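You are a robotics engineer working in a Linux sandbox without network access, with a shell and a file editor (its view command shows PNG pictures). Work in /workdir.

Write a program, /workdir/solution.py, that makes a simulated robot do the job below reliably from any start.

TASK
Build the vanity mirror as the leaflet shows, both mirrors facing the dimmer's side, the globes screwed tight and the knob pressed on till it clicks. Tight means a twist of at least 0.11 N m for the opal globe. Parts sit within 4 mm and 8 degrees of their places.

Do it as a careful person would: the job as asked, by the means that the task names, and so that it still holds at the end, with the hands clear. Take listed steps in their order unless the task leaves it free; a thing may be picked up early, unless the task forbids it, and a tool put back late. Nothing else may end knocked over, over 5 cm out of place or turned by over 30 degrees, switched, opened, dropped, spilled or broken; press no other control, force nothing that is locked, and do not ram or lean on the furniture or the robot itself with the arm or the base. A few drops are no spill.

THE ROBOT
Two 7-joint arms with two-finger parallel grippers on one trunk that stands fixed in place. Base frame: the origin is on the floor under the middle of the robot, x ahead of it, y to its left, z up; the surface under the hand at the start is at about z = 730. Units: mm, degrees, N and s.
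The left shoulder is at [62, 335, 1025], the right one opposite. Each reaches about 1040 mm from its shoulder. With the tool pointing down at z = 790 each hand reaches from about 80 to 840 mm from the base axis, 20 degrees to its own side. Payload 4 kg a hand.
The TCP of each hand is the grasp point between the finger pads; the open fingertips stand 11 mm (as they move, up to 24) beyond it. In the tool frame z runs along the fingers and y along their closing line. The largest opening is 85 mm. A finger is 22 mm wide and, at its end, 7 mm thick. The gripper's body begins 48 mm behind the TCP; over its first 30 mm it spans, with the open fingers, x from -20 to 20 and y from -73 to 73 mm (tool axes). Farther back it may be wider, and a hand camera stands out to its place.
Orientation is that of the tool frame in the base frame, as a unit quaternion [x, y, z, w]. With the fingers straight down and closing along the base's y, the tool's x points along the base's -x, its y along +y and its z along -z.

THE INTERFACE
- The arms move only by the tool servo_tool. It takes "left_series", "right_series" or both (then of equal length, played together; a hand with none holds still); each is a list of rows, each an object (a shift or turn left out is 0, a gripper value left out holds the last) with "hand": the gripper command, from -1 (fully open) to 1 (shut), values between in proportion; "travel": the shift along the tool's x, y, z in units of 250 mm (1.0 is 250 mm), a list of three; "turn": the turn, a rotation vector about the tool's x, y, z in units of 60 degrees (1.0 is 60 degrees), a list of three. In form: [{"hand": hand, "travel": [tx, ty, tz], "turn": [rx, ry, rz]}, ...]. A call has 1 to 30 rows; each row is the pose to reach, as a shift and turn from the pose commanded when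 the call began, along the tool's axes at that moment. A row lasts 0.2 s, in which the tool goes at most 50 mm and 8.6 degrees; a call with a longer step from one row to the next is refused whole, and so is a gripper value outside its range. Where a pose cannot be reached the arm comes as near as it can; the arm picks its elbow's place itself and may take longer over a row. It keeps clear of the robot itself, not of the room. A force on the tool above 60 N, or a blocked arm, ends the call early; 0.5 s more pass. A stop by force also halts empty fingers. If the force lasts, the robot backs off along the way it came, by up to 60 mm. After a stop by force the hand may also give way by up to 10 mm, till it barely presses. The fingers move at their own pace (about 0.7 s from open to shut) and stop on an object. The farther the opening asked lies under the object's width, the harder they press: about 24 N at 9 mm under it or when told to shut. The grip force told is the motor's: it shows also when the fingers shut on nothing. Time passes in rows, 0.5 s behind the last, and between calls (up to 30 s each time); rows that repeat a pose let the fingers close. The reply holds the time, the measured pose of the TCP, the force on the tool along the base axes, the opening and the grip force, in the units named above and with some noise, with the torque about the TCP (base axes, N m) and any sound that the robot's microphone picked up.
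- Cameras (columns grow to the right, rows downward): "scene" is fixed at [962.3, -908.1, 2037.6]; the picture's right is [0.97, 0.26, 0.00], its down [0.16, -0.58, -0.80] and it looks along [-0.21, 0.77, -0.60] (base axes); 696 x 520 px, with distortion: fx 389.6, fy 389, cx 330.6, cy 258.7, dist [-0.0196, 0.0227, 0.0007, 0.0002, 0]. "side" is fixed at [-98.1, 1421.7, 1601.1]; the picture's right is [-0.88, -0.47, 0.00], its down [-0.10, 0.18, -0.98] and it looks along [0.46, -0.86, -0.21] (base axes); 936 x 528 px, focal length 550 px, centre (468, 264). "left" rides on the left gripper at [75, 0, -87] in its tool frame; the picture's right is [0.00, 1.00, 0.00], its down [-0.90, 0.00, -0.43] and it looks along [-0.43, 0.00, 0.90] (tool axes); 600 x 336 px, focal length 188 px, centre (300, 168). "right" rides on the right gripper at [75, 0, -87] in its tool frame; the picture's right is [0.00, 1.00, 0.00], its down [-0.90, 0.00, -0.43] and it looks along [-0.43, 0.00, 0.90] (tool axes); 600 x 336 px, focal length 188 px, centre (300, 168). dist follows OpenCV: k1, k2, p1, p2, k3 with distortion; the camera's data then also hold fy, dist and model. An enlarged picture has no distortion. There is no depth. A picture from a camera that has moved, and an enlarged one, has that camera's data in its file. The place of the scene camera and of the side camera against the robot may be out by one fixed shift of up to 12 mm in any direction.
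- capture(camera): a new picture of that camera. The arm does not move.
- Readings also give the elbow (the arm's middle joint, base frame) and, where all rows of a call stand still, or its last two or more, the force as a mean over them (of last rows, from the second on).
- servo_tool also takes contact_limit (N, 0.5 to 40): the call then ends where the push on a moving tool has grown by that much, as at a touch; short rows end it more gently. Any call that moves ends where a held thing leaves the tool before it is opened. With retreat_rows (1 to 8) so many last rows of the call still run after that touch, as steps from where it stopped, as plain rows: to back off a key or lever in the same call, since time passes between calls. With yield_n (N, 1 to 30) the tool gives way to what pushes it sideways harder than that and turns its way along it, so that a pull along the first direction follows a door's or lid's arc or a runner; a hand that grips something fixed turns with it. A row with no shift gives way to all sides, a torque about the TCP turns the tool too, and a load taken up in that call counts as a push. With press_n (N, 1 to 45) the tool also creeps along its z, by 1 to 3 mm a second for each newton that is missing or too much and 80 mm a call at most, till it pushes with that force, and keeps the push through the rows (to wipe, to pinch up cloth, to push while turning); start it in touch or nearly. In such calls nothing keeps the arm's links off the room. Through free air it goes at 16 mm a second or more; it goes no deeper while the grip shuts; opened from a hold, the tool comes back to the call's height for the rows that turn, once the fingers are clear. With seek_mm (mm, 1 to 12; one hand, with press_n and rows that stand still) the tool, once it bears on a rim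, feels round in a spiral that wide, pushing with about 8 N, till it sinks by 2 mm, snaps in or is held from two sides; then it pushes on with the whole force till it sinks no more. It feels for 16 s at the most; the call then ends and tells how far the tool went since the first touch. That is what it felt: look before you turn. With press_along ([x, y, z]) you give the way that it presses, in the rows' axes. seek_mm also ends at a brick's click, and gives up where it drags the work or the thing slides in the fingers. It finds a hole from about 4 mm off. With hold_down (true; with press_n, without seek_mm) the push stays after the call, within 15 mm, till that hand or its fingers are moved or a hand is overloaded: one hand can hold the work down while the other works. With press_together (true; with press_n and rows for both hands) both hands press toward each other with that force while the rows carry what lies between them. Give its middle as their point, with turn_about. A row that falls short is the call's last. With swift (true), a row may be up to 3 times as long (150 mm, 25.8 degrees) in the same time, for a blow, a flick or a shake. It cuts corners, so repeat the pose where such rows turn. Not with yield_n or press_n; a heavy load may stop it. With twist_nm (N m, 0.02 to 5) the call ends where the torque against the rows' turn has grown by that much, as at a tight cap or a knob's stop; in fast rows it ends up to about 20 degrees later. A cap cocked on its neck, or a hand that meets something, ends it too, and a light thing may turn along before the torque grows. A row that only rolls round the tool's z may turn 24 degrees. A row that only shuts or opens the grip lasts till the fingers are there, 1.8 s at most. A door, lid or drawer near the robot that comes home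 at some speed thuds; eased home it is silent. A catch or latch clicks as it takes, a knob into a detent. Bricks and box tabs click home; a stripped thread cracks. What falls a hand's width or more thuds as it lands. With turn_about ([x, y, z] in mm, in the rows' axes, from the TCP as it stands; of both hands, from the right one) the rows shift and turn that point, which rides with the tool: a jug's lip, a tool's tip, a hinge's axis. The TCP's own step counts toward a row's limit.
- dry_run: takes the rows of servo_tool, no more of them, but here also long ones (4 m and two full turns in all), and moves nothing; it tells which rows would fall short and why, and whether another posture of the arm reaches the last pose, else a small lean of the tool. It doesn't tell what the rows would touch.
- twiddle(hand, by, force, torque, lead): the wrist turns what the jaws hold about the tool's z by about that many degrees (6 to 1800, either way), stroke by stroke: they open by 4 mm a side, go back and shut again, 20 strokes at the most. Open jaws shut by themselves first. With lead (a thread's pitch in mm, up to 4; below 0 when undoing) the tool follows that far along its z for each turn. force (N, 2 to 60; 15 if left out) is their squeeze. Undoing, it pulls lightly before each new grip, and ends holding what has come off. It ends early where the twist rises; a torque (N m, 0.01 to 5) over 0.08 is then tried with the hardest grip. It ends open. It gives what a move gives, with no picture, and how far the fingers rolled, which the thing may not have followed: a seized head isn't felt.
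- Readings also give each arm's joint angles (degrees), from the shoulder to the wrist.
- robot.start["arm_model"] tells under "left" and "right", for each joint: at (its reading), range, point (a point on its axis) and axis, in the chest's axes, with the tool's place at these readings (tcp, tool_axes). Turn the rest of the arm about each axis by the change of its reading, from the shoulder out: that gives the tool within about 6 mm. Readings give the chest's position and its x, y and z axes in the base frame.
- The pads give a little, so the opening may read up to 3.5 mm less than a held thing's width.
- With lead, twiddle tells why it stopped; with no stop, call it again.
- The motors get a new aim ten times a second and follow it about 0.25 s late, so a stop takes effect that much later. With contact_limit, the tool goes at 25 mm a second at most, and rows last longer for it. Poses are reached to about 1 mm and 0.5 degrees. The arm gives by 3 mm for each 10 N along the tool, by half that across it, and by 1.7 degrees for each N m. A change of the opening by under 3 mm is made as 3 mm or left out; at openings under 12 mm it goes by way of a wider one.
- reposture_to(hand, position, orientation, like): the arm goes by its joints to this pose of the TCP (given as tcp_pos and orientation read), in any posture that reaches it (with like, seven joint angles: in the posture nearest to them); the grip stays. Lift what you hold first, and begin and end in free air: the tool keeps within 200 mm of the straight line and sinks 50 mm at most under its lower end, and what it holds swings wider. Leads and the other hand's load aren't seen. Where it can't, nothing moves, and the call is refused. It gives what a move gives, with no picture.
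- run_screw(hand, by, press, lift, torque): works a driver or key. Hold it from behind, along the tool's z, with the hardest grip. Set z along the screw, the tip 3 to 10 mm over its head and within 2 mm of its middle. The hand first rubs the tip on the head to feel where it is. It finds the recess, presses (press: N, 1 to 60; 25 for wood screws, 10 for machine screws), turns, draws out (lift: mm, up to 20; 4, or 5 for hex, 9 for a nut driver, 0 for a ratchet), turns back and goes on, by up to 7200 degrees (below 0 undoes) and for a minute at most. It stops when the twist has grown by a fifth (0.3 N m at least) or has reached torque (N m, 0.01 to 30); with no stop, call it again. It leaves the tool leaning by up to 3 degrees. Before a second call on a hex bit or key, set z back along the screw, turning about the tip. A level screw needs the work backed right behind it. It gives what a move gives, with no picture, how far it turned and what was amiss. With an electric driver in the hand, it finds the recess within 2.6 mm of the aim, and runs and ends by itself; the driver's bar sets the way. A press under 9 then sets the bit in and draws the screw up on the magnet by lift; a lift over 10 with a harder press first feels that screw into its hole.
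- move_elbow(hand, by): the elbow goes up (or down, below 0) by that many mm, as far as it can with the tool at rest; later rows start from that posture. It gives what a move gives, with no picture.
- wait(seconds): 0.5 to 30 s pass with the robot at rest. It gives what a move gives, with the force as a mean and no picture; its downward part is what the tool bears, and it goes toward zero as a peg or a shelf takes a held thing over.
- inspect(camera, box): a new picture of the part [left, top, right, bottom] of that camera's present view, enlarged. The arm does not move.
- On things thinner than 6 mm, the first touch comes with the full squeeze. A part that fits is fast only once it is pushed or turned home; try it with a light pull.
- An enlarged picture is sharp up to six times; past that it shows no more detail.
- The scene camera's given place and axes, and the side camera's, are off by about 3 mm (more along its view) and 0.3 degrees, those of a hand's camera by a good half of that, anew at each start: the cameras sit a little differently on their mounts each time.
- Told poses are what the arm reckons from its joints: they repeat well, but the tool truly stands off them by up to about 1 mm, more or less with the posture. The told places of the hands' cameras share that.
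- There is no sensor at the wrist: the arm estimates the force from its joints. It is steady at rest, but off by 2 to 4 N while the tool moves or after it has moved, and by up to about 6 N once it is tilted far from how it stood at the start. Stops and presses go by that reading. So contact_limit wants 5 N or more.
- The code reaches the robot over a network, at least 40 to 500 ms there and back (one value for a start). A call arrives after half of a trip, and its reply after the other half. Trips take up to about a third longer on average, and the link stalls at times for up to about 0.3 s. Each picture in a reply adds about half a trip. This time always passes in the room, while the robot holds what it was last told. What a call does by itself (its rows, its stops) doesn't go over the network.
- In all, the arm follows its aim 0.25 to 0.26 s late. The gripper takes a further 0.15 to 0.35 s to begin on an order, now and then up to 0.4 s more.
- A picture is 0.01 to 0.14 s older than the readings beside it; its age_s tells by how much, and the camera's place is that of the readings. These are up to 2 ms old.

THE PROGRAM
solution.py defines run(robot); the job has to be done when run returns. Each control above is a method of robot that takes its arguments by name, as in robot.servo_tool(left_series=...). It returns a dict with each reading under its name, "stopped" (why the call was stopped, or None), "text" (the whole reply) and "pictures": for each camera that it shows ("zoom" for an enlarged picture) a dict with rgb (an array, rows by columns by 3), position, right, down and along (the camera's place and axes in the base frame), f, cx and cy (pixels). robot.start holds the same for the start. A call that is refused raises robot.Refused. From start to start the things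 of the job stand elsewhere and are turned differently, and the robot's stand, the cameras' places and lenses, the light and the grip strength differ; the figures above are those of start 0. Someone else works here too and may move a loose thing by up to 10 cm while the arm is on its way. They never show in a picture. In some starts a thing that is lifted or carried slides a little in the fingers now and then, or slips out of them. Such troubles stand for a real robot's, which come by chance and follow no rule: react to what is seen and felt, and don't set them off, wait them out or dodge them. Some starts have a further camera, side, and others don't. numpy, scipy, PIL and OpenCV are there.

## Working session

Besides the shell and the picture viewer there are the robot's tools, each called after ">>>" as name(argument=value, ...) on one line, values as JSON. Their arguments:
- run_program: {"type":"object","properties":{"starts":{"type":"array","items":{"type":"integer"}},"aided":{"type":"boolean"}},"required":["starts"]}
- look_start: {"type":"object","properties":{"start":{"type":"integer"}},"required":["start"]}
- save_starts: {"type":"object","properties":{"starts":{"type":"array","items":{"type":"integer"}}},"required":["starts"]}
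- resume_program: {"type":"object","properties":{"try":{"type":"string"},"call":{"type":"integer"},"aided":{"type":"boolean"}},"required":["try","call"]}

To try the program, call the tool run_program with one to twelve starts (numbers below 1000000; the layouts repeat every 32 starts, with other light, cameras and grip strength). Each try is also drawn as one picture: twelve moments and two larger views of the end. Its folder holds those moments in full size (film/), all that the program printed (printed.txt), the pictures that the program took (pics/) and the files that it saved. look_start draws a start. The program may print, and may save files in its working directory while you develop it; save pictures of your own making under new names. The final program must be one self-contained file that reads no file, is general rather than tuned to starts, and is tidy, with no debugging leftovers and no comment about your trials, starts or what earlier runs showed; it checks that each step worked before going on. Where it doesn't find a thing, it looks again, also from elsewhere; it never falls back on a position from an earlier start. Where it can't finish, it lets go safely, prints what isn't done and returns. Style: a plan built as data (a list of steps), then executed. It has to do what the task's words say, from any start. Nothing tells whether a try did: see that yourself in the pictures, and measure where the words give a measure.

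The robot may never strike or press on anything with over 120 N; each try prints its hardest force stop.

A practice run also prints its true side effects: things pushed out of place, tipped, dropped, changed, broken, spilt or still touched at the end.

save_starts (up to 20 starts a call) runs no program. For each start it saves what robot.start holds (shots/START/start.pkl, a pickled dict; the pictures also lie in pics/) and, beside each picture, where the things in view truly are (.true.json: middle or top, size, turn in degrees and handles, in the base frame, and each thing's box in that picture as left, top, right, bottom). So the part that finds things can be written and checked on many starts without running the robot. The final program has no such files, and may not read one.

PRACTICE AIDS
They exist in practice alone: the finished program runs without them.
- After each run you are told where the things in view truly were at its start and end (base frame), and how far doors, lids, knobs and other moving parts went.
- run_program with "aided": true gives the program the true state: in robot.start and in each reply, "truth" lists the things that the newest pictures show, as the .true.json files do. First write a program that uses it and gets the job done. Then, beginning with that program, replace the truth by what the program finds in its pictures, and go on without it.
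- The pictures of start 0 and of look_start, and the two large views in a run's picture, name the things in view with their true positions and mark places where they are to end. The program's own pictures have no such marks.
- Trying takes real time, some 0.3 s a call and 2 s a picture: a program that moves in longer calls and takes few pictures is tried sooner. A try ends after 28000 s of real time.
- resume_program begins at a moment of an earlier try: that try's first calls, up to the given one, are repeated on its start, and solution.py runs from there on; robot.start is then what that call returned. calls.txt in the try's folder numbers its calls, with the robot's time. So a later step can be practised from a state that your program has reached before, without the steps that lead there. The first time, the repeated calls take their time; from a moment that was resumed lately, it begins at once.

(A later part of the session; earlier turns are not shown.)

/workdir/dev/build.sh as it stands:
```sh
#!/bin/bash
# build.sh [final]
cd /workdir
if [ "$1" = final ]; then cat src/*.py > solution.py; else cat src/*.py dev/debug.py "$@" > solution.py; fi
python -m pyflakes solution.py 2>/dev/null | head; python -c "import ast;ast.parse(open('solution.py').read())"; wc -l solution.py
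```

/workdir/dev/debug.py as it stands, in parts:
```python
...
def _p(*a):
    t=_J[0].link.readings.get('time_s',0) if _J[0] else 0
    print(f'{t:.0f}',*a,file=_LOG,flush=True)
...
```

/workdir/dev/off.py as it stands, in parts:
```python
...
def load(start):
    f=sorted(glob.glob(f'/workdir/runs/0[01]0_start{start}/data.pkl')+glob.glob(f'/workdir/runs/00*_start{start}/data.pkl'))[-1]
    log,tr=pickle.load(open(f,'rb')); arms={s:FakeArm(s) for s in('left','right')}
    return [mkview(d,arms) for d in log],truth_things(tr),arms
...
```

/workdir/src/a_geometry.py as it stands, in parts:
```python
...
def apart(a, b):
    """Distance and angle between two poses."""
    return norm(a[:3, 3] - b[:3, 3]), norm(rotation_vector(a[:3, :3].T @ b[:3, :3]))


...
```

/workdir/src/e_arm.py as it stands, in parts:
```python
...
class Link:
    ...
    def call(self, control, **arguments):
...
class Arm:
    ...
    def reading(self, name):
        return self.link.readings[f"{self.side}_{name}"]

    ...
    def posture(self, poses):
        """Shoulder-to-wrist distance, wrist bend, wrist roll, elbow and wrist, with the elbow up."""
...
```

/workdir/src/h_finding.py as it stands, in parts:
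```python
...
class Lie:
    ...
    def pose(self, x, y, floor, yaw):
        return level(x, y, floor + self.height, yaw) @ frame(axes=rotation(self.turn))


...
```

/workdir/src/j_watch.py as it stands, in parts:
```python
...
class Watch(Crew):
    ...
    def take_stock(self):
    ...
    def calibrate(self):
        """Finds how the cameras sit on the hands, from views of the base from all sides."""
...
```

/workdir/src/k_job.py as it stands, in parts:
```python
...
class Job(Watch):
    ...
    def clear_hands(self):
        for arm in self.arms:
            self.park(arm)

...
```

```bash
cd /workdir && python - <<'E'
import pickle,numpy as np
s=pickle.load(open('shots/1/start.pkl','rb'))
for k in('left','right'):
    m=s['arm_model'][k]
    for kk,v in m.items(): print(k,kk,v)
import glob
for f in sorted(glob.glob('shots/*/start.pkl')):
    s=pickle.load(open(f,'rb')); print(f,s['left_joint angles'],s['right_joint angles'],s['left_tcp_pos'],s['right_tcp_pos'],s['chest position'])
E
ls runs | tail -20; head -30 runs/015_start3/calls.txt; grep -h SHORT runs/01[45]*/debug.txt | cut -c1-420 | head
```

```text
left at [-11.7, 28.48, -41.4, 87.32, 19.39, 71.58, 147.63]
left range [[-175.0, 175.0], [-126.0, 126.0], [-175.0, 175.0], [2.0, 145.0], [-175.0, 175.0], [-117.0, 117.0], [-175.0, 175.0]]
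left point [[60.0, 330.0, -128.4], [58.9, 335.3, 0.0], [155.8, 361.8, 184.9], [251.4, 376.7, 371.9], [415.7, 265.3, 308.0], [500.4, 211.2, 274.5], [500.2, 211.0, 107.0]]
left axis [[0.0, 0.0, -1.0], [-0.2028, 0.9792, 0.0], [0.4669, 0.0967, 0.879], [0.4171, 0.8524, -0.3153], [0.8008, -0.5088, -0.3161], [0.5361, 0.8441, -0.0004], [-0.0004, -0.0002, -1.0]]
left slides [False, False, False, False, False, False, False]
left tcp [500.2, 211.0, -35.0]
left tool_axes [[-1.0, 0.0009, 0.0004], [0.0009, 1.0, -0.0002], [-0.0004, -0.0002, -1.0]]
right at [-24.82, 33.49, -64.53, 84.68, 30.28, 80.83, 139.09]
right range [[-175.0, 175.0], [-126.0, 126.0], [-175.0, 175.0], [2.0, 145.0], [-175.0, 175.0], [-117.0, 117.0], [-175.0, 175.0]]
right point [[60.0, -330.0, -128.4], [57.7, -334.9, 0.0], [160.4, -389.4, 175.5], [262.6, -433.6, 354.1], [415.3, -294.8, 324.1], [494.4, -226.4, 307.3], [494.3, -226.2, 139.8]]
right axis [[0.0, 0.0, 1.0], [0.4198, 0.9076, 0.0], [-0.5008, 0.2316, -0.834], [-0.5028, 0.7065, 0.4981], [-0.748, -0.6444, 0.1589], [-0.6527, 0.7576, 0.0003], [-0.0001, -0.0005, 1.0]]
right slides [False, False, False, False, False, False, False]
right tcp [494.3, -226.1, -2.2]
right tool_axes [[-1.0, 0.0028, -0.0001], [0.0028, 1.0, 0.0005], [0.0001, 0.0005, -1.0]]
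shots/0/start.pkl [16.9, 22.2, -22.0, 77.9, 8.2, 81.5, 141.4] [-41.0, 33.2, -80.9, 85.5, 32.7, 88.7, 141.0] [450.6, 90.7, 1060.1] [463.7, -283.6, 1068.0] [-0.0, 0.2, 1024.7]
shots/1/start.pkl [-11.7, 28.5, -41.4, 87.3, 19.4, 71.6, 147.6] [-24.8, 33.5, -64.5, 84.7, 30.3, 80.8, 139.1] [500.3, 211.0, 989.9] [494.0, -226.3, 1022.7] [0.1, 0.0, 1024.6]
shots/10/start.pkl [1.1, 21.8, -38.8, 85.2, 13.8, 77.8, 139.3] [-51.2, 38.4, -92.0, 93.7, 38.5, 88.4, 137.3] [442.2, 127.6, 1042.8] [438.9, -320.6, 1043.8] [-0.1, 0.1, 1024.7]
shots/11/start.pkl [-0.5, 17.6, -35.8, 83.2, 10.3, 82.5, 144.6] [-33.5, 39.5, -63.1, 82.3, 35.3, 79.4, 149.4] [434.4, 151.4, 1077.5] [539.1, -320.6, 989.7] [-0.2, -0.1, 1024.8]
shots/12/start.pkl [10.4, 23.0, -29.4, 83.6, 11.4, 76.3, 139.4] [-36.8, 37.2, -80.0, 88.4, 36.7, 85.2, 135.7] [448.3, 102.4, 1031.0] [474.3, -265.4, 1031.9] [-0.1, -0.1, 1024.6]
shots/13/start.pkl [-7.3, 21.7, -29.6, 82.8, 10.7, 78.4, 157.3] [4.7, 19.3, -33.4, 77.8, 10.5, 86.0, 142.6] [492.3, 229.9, 1045.0] [441.0, -129.8, 1092.9] [0.0, -0.0, 1024.9]
shots/14/start.pkl [8.6, 33.3, -29.7, 70.0, 16.0, 80.6, 143.3] [-45.9, 33.2, -84.8, 86.9, 33.1, 89.7, 141.8] [531.8, 111.0, 1019.4] [452.9, -300.9, 1072.7] [-0.1, -0.1, 1024.8]
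shots/15/start.pkl [4.2, 30.7, -28.6, 78.1, 14.6, 74.8, 146.8] [-35.1, 34.2, -77.0, 84.6, 33.3, 87.1, 138.8] [522.9, 148.3, 997.8] [476.8, -260.8, 1054.7] [-0.3, -0.1, 1024.8]
shots/2/start.pkl [-3.2, 29.5, -35.1, 81.7, 17.1, 74.1, 147.0] [30.3, 28.5, 52.0, 89.0, -23.1, 73.7, -155.1] [514.1, 177.3, 999.8] [517.8, -353.8, 992.4] [0.0, 0.2, 1024.9]
shots/3/start.pkl [4.9, 33.5, -35.4, 69.7, 18.8, 82.3, 141.9] [-45.3, 35.6, -86.0, 89.2, 35.5, 88.2, 139.0] [530.2, 119.1, 1028.8] [454.3, -298.2, 1055.4] [0.1, 0.2, 1024.8]
shots/4/start.pkl [37.2, 26.7, -17.1, 84.4, 8.1, 70.2, 124.6] [-7.4, 22.9, 31.5, 90.9, -12.6, 69.7, -138.7] [375.3, -26.2, 986.2] [450.8, -547.4, 991.9] [0.0, -0.1, 1025.0]
shots/5/start.pkl [-10.5, 24.7, -35.4, 87.5, 14.6, 72.5, 153.2] [-14.7, 31.6, -50.5, 84.3, 24.6, 75.7, 142.2] [493.5, 225.9, 1005.9] [504.9, -200.8, 1001.1] [-0.1, -0.1, 1024.7]
shots/6/start.pkl [-6.8, 18.0, -23.8, 83.1, 7.2, 80.4, 163.0] [-19.2, 31.1, -56.3, 82.5, 25.9, 80.0, 142.3] [480.6, 253.3, 1064.6] [500.3, -213.2, 1026.9] [-0.1, -0.1, 1024.8]
shots/7/start.pkl [22.0, 23.1, -17.3, 72.9, 6.7, 85.0, 141.4] [27.1, 19.3, 56.5, 89.4, -16.2, 80.0, -149.2] [453.9, 73.3, 1076.6] [461.1, -424.9, 1054.5] [0.2, -0.1, 1024.9]
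shots/8/start.pkl [-7.2, 23.5, -33.5, 78.8, 12.8, 81.6, 154.1] [-16.0, 30.4, -48.9, 87.2, 23.5, 73.1, 144.2] [499.2, 214.6, 1057.8] [500.1, -213.3, 991.7] [-0.3, 0.2, 1025.0]
shots/9/start.pkl [8.8, 35.0, -32.5, 68.4, 18.2, 81.5, 141.0] [-47.6, 31.2, -84.5, 85.4, 31.1, 91.0, 144.6] [534.4, 98.2, 1017.3] [448.7, -308.3, 1087.9] [0.1, 0.1, 1024.8]
008_start0
009_start15
009_start8
010_start1
010_start10
010_start2
010_start3
010_start5
010_start6
010_start7
010_start9
011_start0
012_start0
013_start0
013_start2
014_start1
014_start2
014_start3
014_start5
015_start3
1 4.6 s servo_tool
2 7.6 s servo_tool
3 12.3 s servo_tool
4 14.1 s servo_tool
5 14.2 s inspect
6 15.9 s servo_tool
7 16.1 s inspect
8 17.6 s servo_tool
9 17.7 s inspect
10 20.6 s servo_tool
11 20.7 s inspect
12 22.9 s servo_tool
13 23.0 s inspect
14 27.7 s servo_tool
15 29.6 s servo_tool
16 29.8 s inspect
17 35.2 s servo_tool
18 37.4 s servo_tool
19 38.3 s servo_tool
20 39.1 s servo_tool
21 39.9 s servo_tool
22 40.7 s servo_tool
23 43.3 s servo_tool
24 43.4 s inspect
25 47.7 s servo_tool
26 47.8 s inspect
27 49.5 s servo_tool
28 49.6 s inspect
29 53.9 s servo_tool
30 54.0 s inspect
37   SHORT right call 18 84/25 goal 330.0,-600.0,1100.0 y-24.9 t160.0 j0 [-141.7, -17.5, -97.2, 93.3, -31.6, 89.0, 89.5] j [-175.4, -36.3, -84.2, 86.1, -43.5, 112.9, 85.1] model [np.float64(575.0), np.float64(97.0), np.float64(-31.0), array([ 131., -440., 1425.])] elbow [312.8, -297.9, 1359.9] time_s: 37.4 left_tcp_pos: [329.7, 600.4, 1099.7] left_orientation: [0.955, 0.24, 0.012, 0.172] left_contact_force: [-0.3, 0.
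38   SHORT right call 19 83/25 goal 330.0,-600.0,1100.0 y-24.9 t160.0 j0 [-175.4, -36.3, -84.2, 86.1, -43.5, 112.9, 85.1] j [-175.6, -34.9, -86.2, 86.0, -42.5, 111.6, 83.9] model [np.float64(575.0), np.float64(97.0), np.float64(-31.0), array([ 131., -440., 1425.])] elbow [304.0, -300.0, 1365.8] time_s: 38.3 left_tcp_pos: [329.8, 600.4, 1099.6] left_orientation: [0.955, 0.24, 0.012, 0.172] left_contact_force: [-0.2, 1
39   SHORT right call 20 83/25 goal 330.0,-600.0,1100.0 y-24.9 t160.0 j0 [-175.6, -34.9, -86.2, 86.0, -42.5, 111.6, 83.9] j [-175.7, -35.0, -86.2, 85.9, -42.7, 111.8, 83.5] model [np.float64(575.0), np.float64(97.0), np.float64(-31.0), array([ 131., -440., 1425.])] elbow [305.1, -300.0, 1366.0] time_s: 39.1 left_tcp_pos: [329.7, 600.4, 1099.6] left_orientation: [0.955, 0.24, 0.012, 0.172] left_contact_force: [-0.2, 1
40   SHORT right call 21 82/24 goal 330.0,-600.0,1100.0 y-24.9 t160.0 j0 [-175.7, -35.0, -86.2, 85.9, -42.7, 111.8, 83.5] j [-175.4, -34.5, -86.4, 86.0, -42.4, 111.1, 82.7] model [np.float64(575.0), np.float64(97.0), np.float64(-31.0), array([ 131., -440., 1425.])] elbow [302.0, -298.9, 1368.0] time_s: 39.9 left_tcp_pos: [329.8, 600.4, 1099.7] left_orientation: [0.955, 0.24, 0.012, 0.172] left_contact_force: [-0.6, 1
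41   SHORT right call 22 81/24 goal 330.0,-600.0,1100.0 y-24.9 t160.0 j0 [-175.4, -34.5, -86.4, 86.0, -42.4, 111.1, 82.7] j [-175.7, -34.5, -86.6, 85.6, -42.4, 111.3, 82.6] model [np.float64(575.0), np.float64(97.0), np.float64(-31.0), array([ 131., -440., 1425.])] elbow [302.1, -300.0, 1367.9] time_s: 40.7 left_tcp_pos: [329.7, 600.4, 1099.7] left_orientation: [0.955, 0.24, 0.012, 0.172] left_contact_force: [-0.6, 1
70   SHORT right call 37 80/20 goal 330.0,-600.0,1100.0 y-24.9 t160.0 j0 [-154.7, -13.9, -104.0, 93.5, -27.1, 89.3, 68.0] j [-175.2, -33.1, -88.0, 86.5, -40.8, 109.7, 77.5] model [np.float64(575.0), np.float64(97.0), np.float64(-31.0), array([ 131., -440., 1425.])] elbow [292.8, -299.0, 1373.9] time_s: 70.0 left_tcp_pos: [329.7, 600.3, 1099.7] left_orientation: [0.955, 0.24, 0.012, 0.172] left_contact_force: [-0.6, 2
71   SHORT right call 38 80/20 goal 330.0,-600.0,1100.0 y-24.9 t160.0 j0 [-175.2, -33.1, -88.0, 86.5, -40.8, 109.7, 77.5] j [-175.5, -33.2, -88.2, 86.3, -40.9, 109.7, 77.4] model [np.float64(575.0), np.float64(97.0), np.float64(-31.0), array([ 131., -440., 1425.])] elbow [294.1, -300.0, 1372.9] time_s: 70.8 left_tcp_pos: [329.7, 600.4, 1099.6] left_orientation: [0.955, 0.24, 0.012, 0.172] left_contact_force: [-0.6, 2
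72   SHORT right call 39 80/20 goal 330.0,-600.0,1100.0 y-24.9 t160.0 j0 [-175.5, -33.2, -88.2, 86.3, -40.9, 109.7, 77.4] j [-175.5, -32.4, -89.2, 86.1, -40.3, 109.2, 76.6] model [np.float64(575.0), np.float64(97.0), np.float64(-31.0), array([ 131., -440., 1425.])] elbow [288.9, -299.9, 1376.9] time_s: 71.6 left_tcp_pos: [329.8, 600.4, 1099.6] left_orientation: [0.955, 0.24, 0.012, 0.172] left_contact_force: [-0.1, 2
76   SHORT right call 40 143/36 goal 293.6,0.8,1084.3 y129.2 t165.1 j0 [-175.5, -32.4, -89.2, 86.1, -40.3, 109.2, 76.6] j [-82.8, -46.2, -47.3, 108.8, -48.9, 103.3, 126.0] model [np.float64(485.0), np.float64(64.0), np.float64(-71.0), array([  70., -315., 1445.])] elbow [14.0, -26.0, 1313.2] time_s: 76.3 left_tcp_pos: [329.8, 600.4, 1099.6] left_orientation: [0.955, 0.24, 0.012, 0.172] left_contact_force: [0.0, 1.7, 
81   SHORT right call 41 79/21 goal 330.0,-600.0,1100.0 y-24.9 t160.0 j0 [-82.8, -46.2, -47.3, 108.8, -48.9, 103.3, 126.0] j [-175.3, -29.0, -88.8, 89.4, -36.7, 108.2, 79.5] model [np.float64(575.0), np.float64(97.0), np.float64(-31.0), array([ 131., -440., 1425.])] elbow [268.1, -300.9, 1390.0] time_s: 80.9 left_tcp_pos: [329.7, 600.4, 1099.7] left_orientation: [0.955, 0.24, 0.012, 0.172] left_contact_force: [-1.4, 
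```

```bash
cd /workdir && cat > dev/ex3.py <<'E'

def run(robot):
    job=Job(robot); _J[0]=job
    def J(a): return [round(x) for x in a.reading('joint angles')], np.round(np.array(a.reading('elbow'))-a.posture(a.pose)[3]).tolist()
    f0=Arm.follow
    def follow(self,poses):
        if abs(self.reading('joint angles')[2])>30:
            p=self.pose; t=self.link.readings['time_s']; j=J(self)
            r=self.link.call('move_elbow',hand=self.side,by=200)
            _p('ELBOW',self.side,j,'->',J(self),np.round(apart(p,self.pose),1),round(self.link.readings['time_s']-t,1),r['stopped'],[ (k,v) for k,v in r.items() if not k.startswith(('left','right','chest','text','time','truth','stopped','pictures'))])
        f0(self,poses)
        _p('AT',self.side,np.round(self.pose[:3,3]),J(self))
    Arm.follow=follow
    try:
        job.take_stock(); job.calibrate(); job.clear_hands()
    except Exception as e: print(repr(e))
E
dev/build.sh dev/ex3.py
```

```text
1915 solution.py
```

>>> run_program(starts=[3])

```text
start 3: the program ran to its end; ended at 50 s after 27 calls; force stops 0; side effects: none; picture: runs/016_start3/film.png
truly, at the start (base frame, mm): vanity mirror base middle [575.0, 36.0, 756.0], turned 164.0 degrees; grooved post middle [514.0, 328.0, 822.0], turned -90.0 degrees; grooved post middle [514.0, 258.0, 822.0], turned 180.0 degrees; mirror panel middle [669.0, 343.0, 804.0], turned -90.0 degrees; light bar middle [697.0, -353.0, 752.0], turned -80.0 degrees; round magnifier middle [497.0, -139.0, 777.0], turned 33.0 degrees; opal globe middle [441.0, -284.0, 750.0], turned 136.0 degrees; opal globe middle [571.0, -185.0, 750.0], turned -132.0 degrees; opal globe middle [749.0, -145.0, 750.0], turned -53.0 degrees; opal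 globe middle [683.0, -105.0, 750.0], turned 138.0 degrees; dimmer knob middle [421.0, -126.0, 743.0], turned -114.0 degrees; purple work mat middle [599.0, 63.0, 733.0], turned -90.0 degrees; oak magnifier rest middle [514.0, -257.0, 747.0], turned -90.0 degrees; oak post rest middle [514.0, 293.0, 748.0], turned -90.0 degrees; oak globe rest middle [624.0, -227.0, 745.0], turned -90.0 degrees; oak mirror rest middle [669.0, 343.0, 747.0], turned -90.0 degrees
truly, at the end (base frame, mm): vanity mirror base middle [575.0, 36.0, 756.0], turned 164.0 degrees; grooved post middle [514.0, 328.0, 822.0], turned -90.0 degrees; grooved post middle [514.0, 258.0, 822.0], turned 180.0 degrees; mirror panel middle [669.0, 343.0, 804.0], turned -90.0 degrees; light bar middle [697.0, -353.0, 752.0], turned -80.0 degrees; round magnifier middle [497.0, -139.0, 777.0], turned 33.0 degrees; opal globe middle [441.0, -284.0, 750.0], turned 136.0 degrees; opal globe middle [571.0, -185.0, 750.0], turned -132.0 degrees; opal globe middle [749.0, -145.0, 750.0], turned -53.0 degrees; opal globe middle [683.0, -105.0, 750.0], turned 138.0 degrees; dimmer knob middle [421.0, -126.0, 743.0], turned -114.0 degrees; oak mirror rest middle [669.0, 343.0, 747.0], turned -90.0 degrees; oak post rest middle [514.0, 293.0, 748.0], turned -90.0 degrees
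Trouble('not found: leaflet')
```

```bash
cd /workdir && grep -E "AT|ELBOW|SHORT|leaflet" runs/016_start3/debug.txt | cut -c1-250; ls runs/016_start3/pics
```

```text
1 ELBOW left ([5, 34, -35, 70, 19, 82, 142], [41.0, 71.0, -14.0]) -> ([8, 32, -28, 70, 15, 82, 145], [32.0, 58.0, -9.0]) [0.1 0. ] 1.2 None []
9 AT left [ 330.  600. 1100.] ([-43, 18, 21, 79, -20, 98, 35], [24.0, -14.0, -1.0])
12 ELBOW right ([-45, 36, -86, 89, 36, 88, 139], [72.0, -185.0, -65.0]) -> ([-4, 13, -11, 90, 2, 77, 173], [2.0, -19.0, -1.0]) [0.1 0. ] 3.4 None []
18 AT right [ 312. -300. 1087.] ([-4, -10, -9, 108, -1, 79, -5], [-2.0, 8.0, -0.0])
20 AT right [ 473. -300. 1086.] ([-2, 12, -8, 85, 2, 80, -6], [2.0, -16.0, -1.0])
22 AT right [ 632. -299. 1087.] ([0, 36, -6, 49, 4, 92, -5], [1.0, -18.0, -1.0])
25 AT right [ 313.   31. 1087.] ([44, 18, -18, 79, 8, 83, -62], [29.0, -17.0, -2.0])
28 AT right [ 472.   30. 1088.] ([36, 32, -14, 55, 10, 91, -47], [23.0, -22.0, -3.0])
35 AT right [ 592.   30. 1082.] ([26, 47, -40, 35, 37, 96, 133], [49.0, -46.0, -19.0])
37 ELBOW right ([26, 47, -40, 35, 37, 96, 133], [49.0, -46.0, -19.0]) -> ([32, 44, -14, 36, 16, 93, 140], [19.0, -22.0, -4.0]) [0.9 0. ] 1.9 None []
44 AT right [ 330. -600. 1100.] ([-33, 20, 36, 79, -24, 101, 42], [47.0, 26.0, -5.0])
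46 AT left [ 312.  360. 1086.] ([-15, -10, -6, 108, -1, 79, 9], [1.0, -5.0, -0.0])
48 AT left [ 473.  360. 1087.] ([-11, 12, -8, 85, 2, 80, 3], [-1.0, 15.0, -0.0])
49 AT left [ 632.  360. 1087.] ([-6, 36, -7, 49, 4, 92, 1], [-1.0, 18.0, -1.0])
49     find leaflet []
49 !! take_stock: Trouble not found: leaflet
000_left.json
000_left.png
000_right.json
000_right.png
000_scene.json
000_scene.png
000_side.json
000_side.png
010_zoom.json
010_zoom.png
012_zoom.json
012_zoom.png
014_zoom.json
014_zoom.png
017_zoom.json
017_zoom.png
019_zoom.json
019_zoom.png
023_zoom.json
023_zoom.png
029_zoom.json
029_zoom.png
032_zoom.json
032_zoom.png
034_zoom.json
034_zoom.png
```

```bash
cd /workdir && python - <<'E'
import cv2,glob,numpy as np
fs=sorted(glob.glob('runs/016_start3/pics/*zoom.png'))
ims=[cv2.resize(cv2.imread(f),(500,280),interpolation=cv2.INTER_AREA) for f in fs]
print(cv2.imread(fs[0]).shape)
cv2.imwrite('pics/m1.png',np.vstack([np.hstack(ims[i:i+3]) for i in (0,3,6)]))
E
```

```text
(336, 600, 3)
```

View /workdir/pics/m1.png

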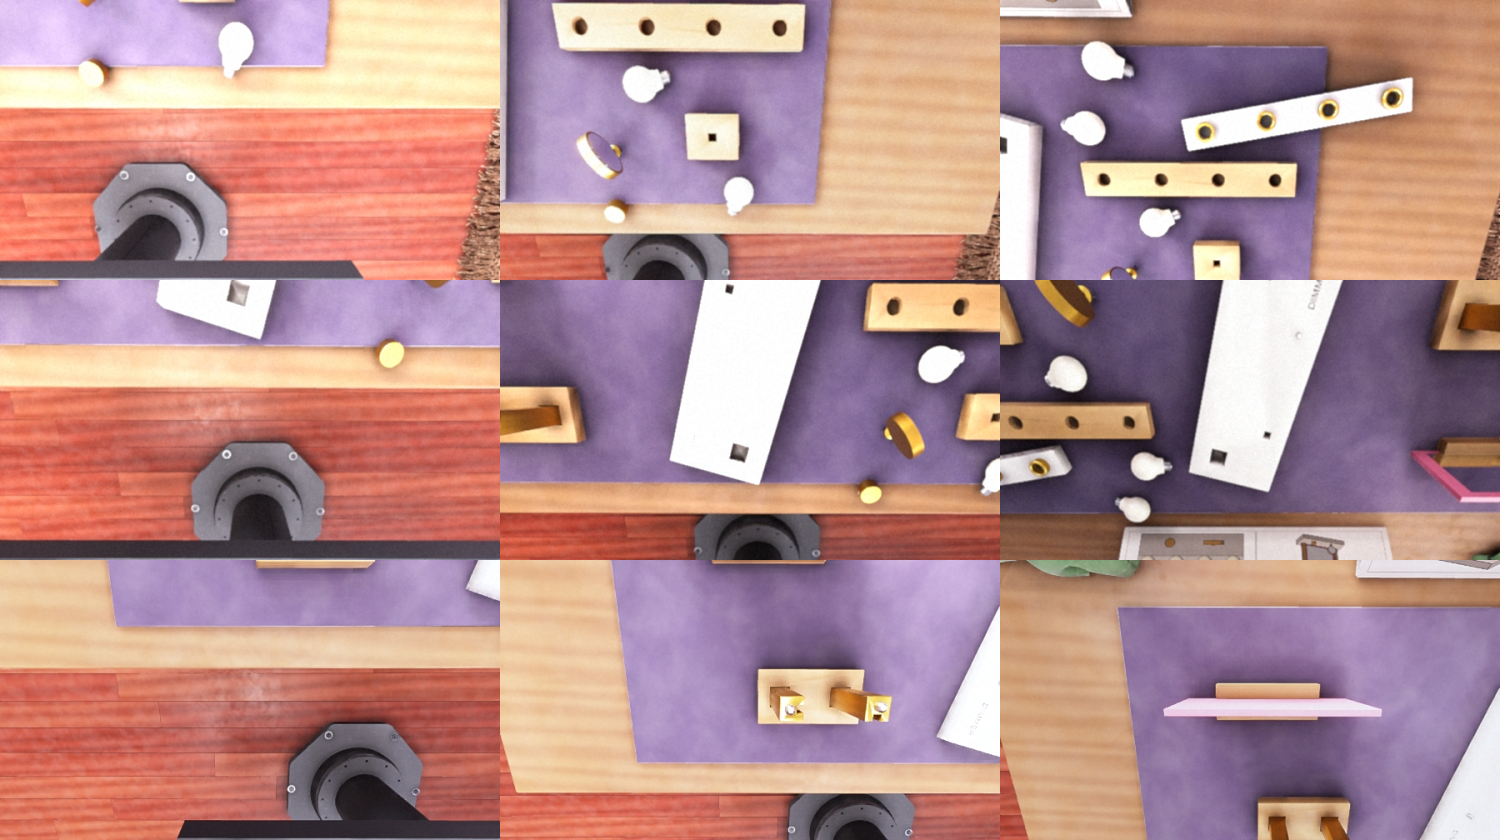

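```bash
cd /workdir && python - <<'E'
import cv2,glob,numpy as np,json,pickle
ims=[]
for s in range(16):
    st=pickle.load(open(f'shots/{s}/start.pkl','rb')); p=st['pictures']['scene']
    R=np.array([p['right'],p['down'],p['along']]); c=R@(np.array([650,50,780])-p['position']); u=p['cx']+p['f']*c[0]/c[2]; v=p['cy']+p['f']*c[1]/c[2]
    r=int(p['f']*750/c[2]); im=cv2.copyMakeBorder(p['rgb'][...,::-1],600,600,600,600,0)
    im=im[int(v)+600-int(r*.7):int(v)+600+int(r*.7),int(u)+600-r:int(u)+600+r]
    im=cv2.resize(im,(440,308),interpolation=cv2.INTER_CUBIC); cv2.putText(im,str(s),(5,20),0,.7,(0,0,255),2); ims.append(im)
cv2.imwrite('pics/m1.png',np.vstack([np.hstack(ims[i:i+4]) for i in (0,4,8,12)]))
E
```

```text
(no output)
```

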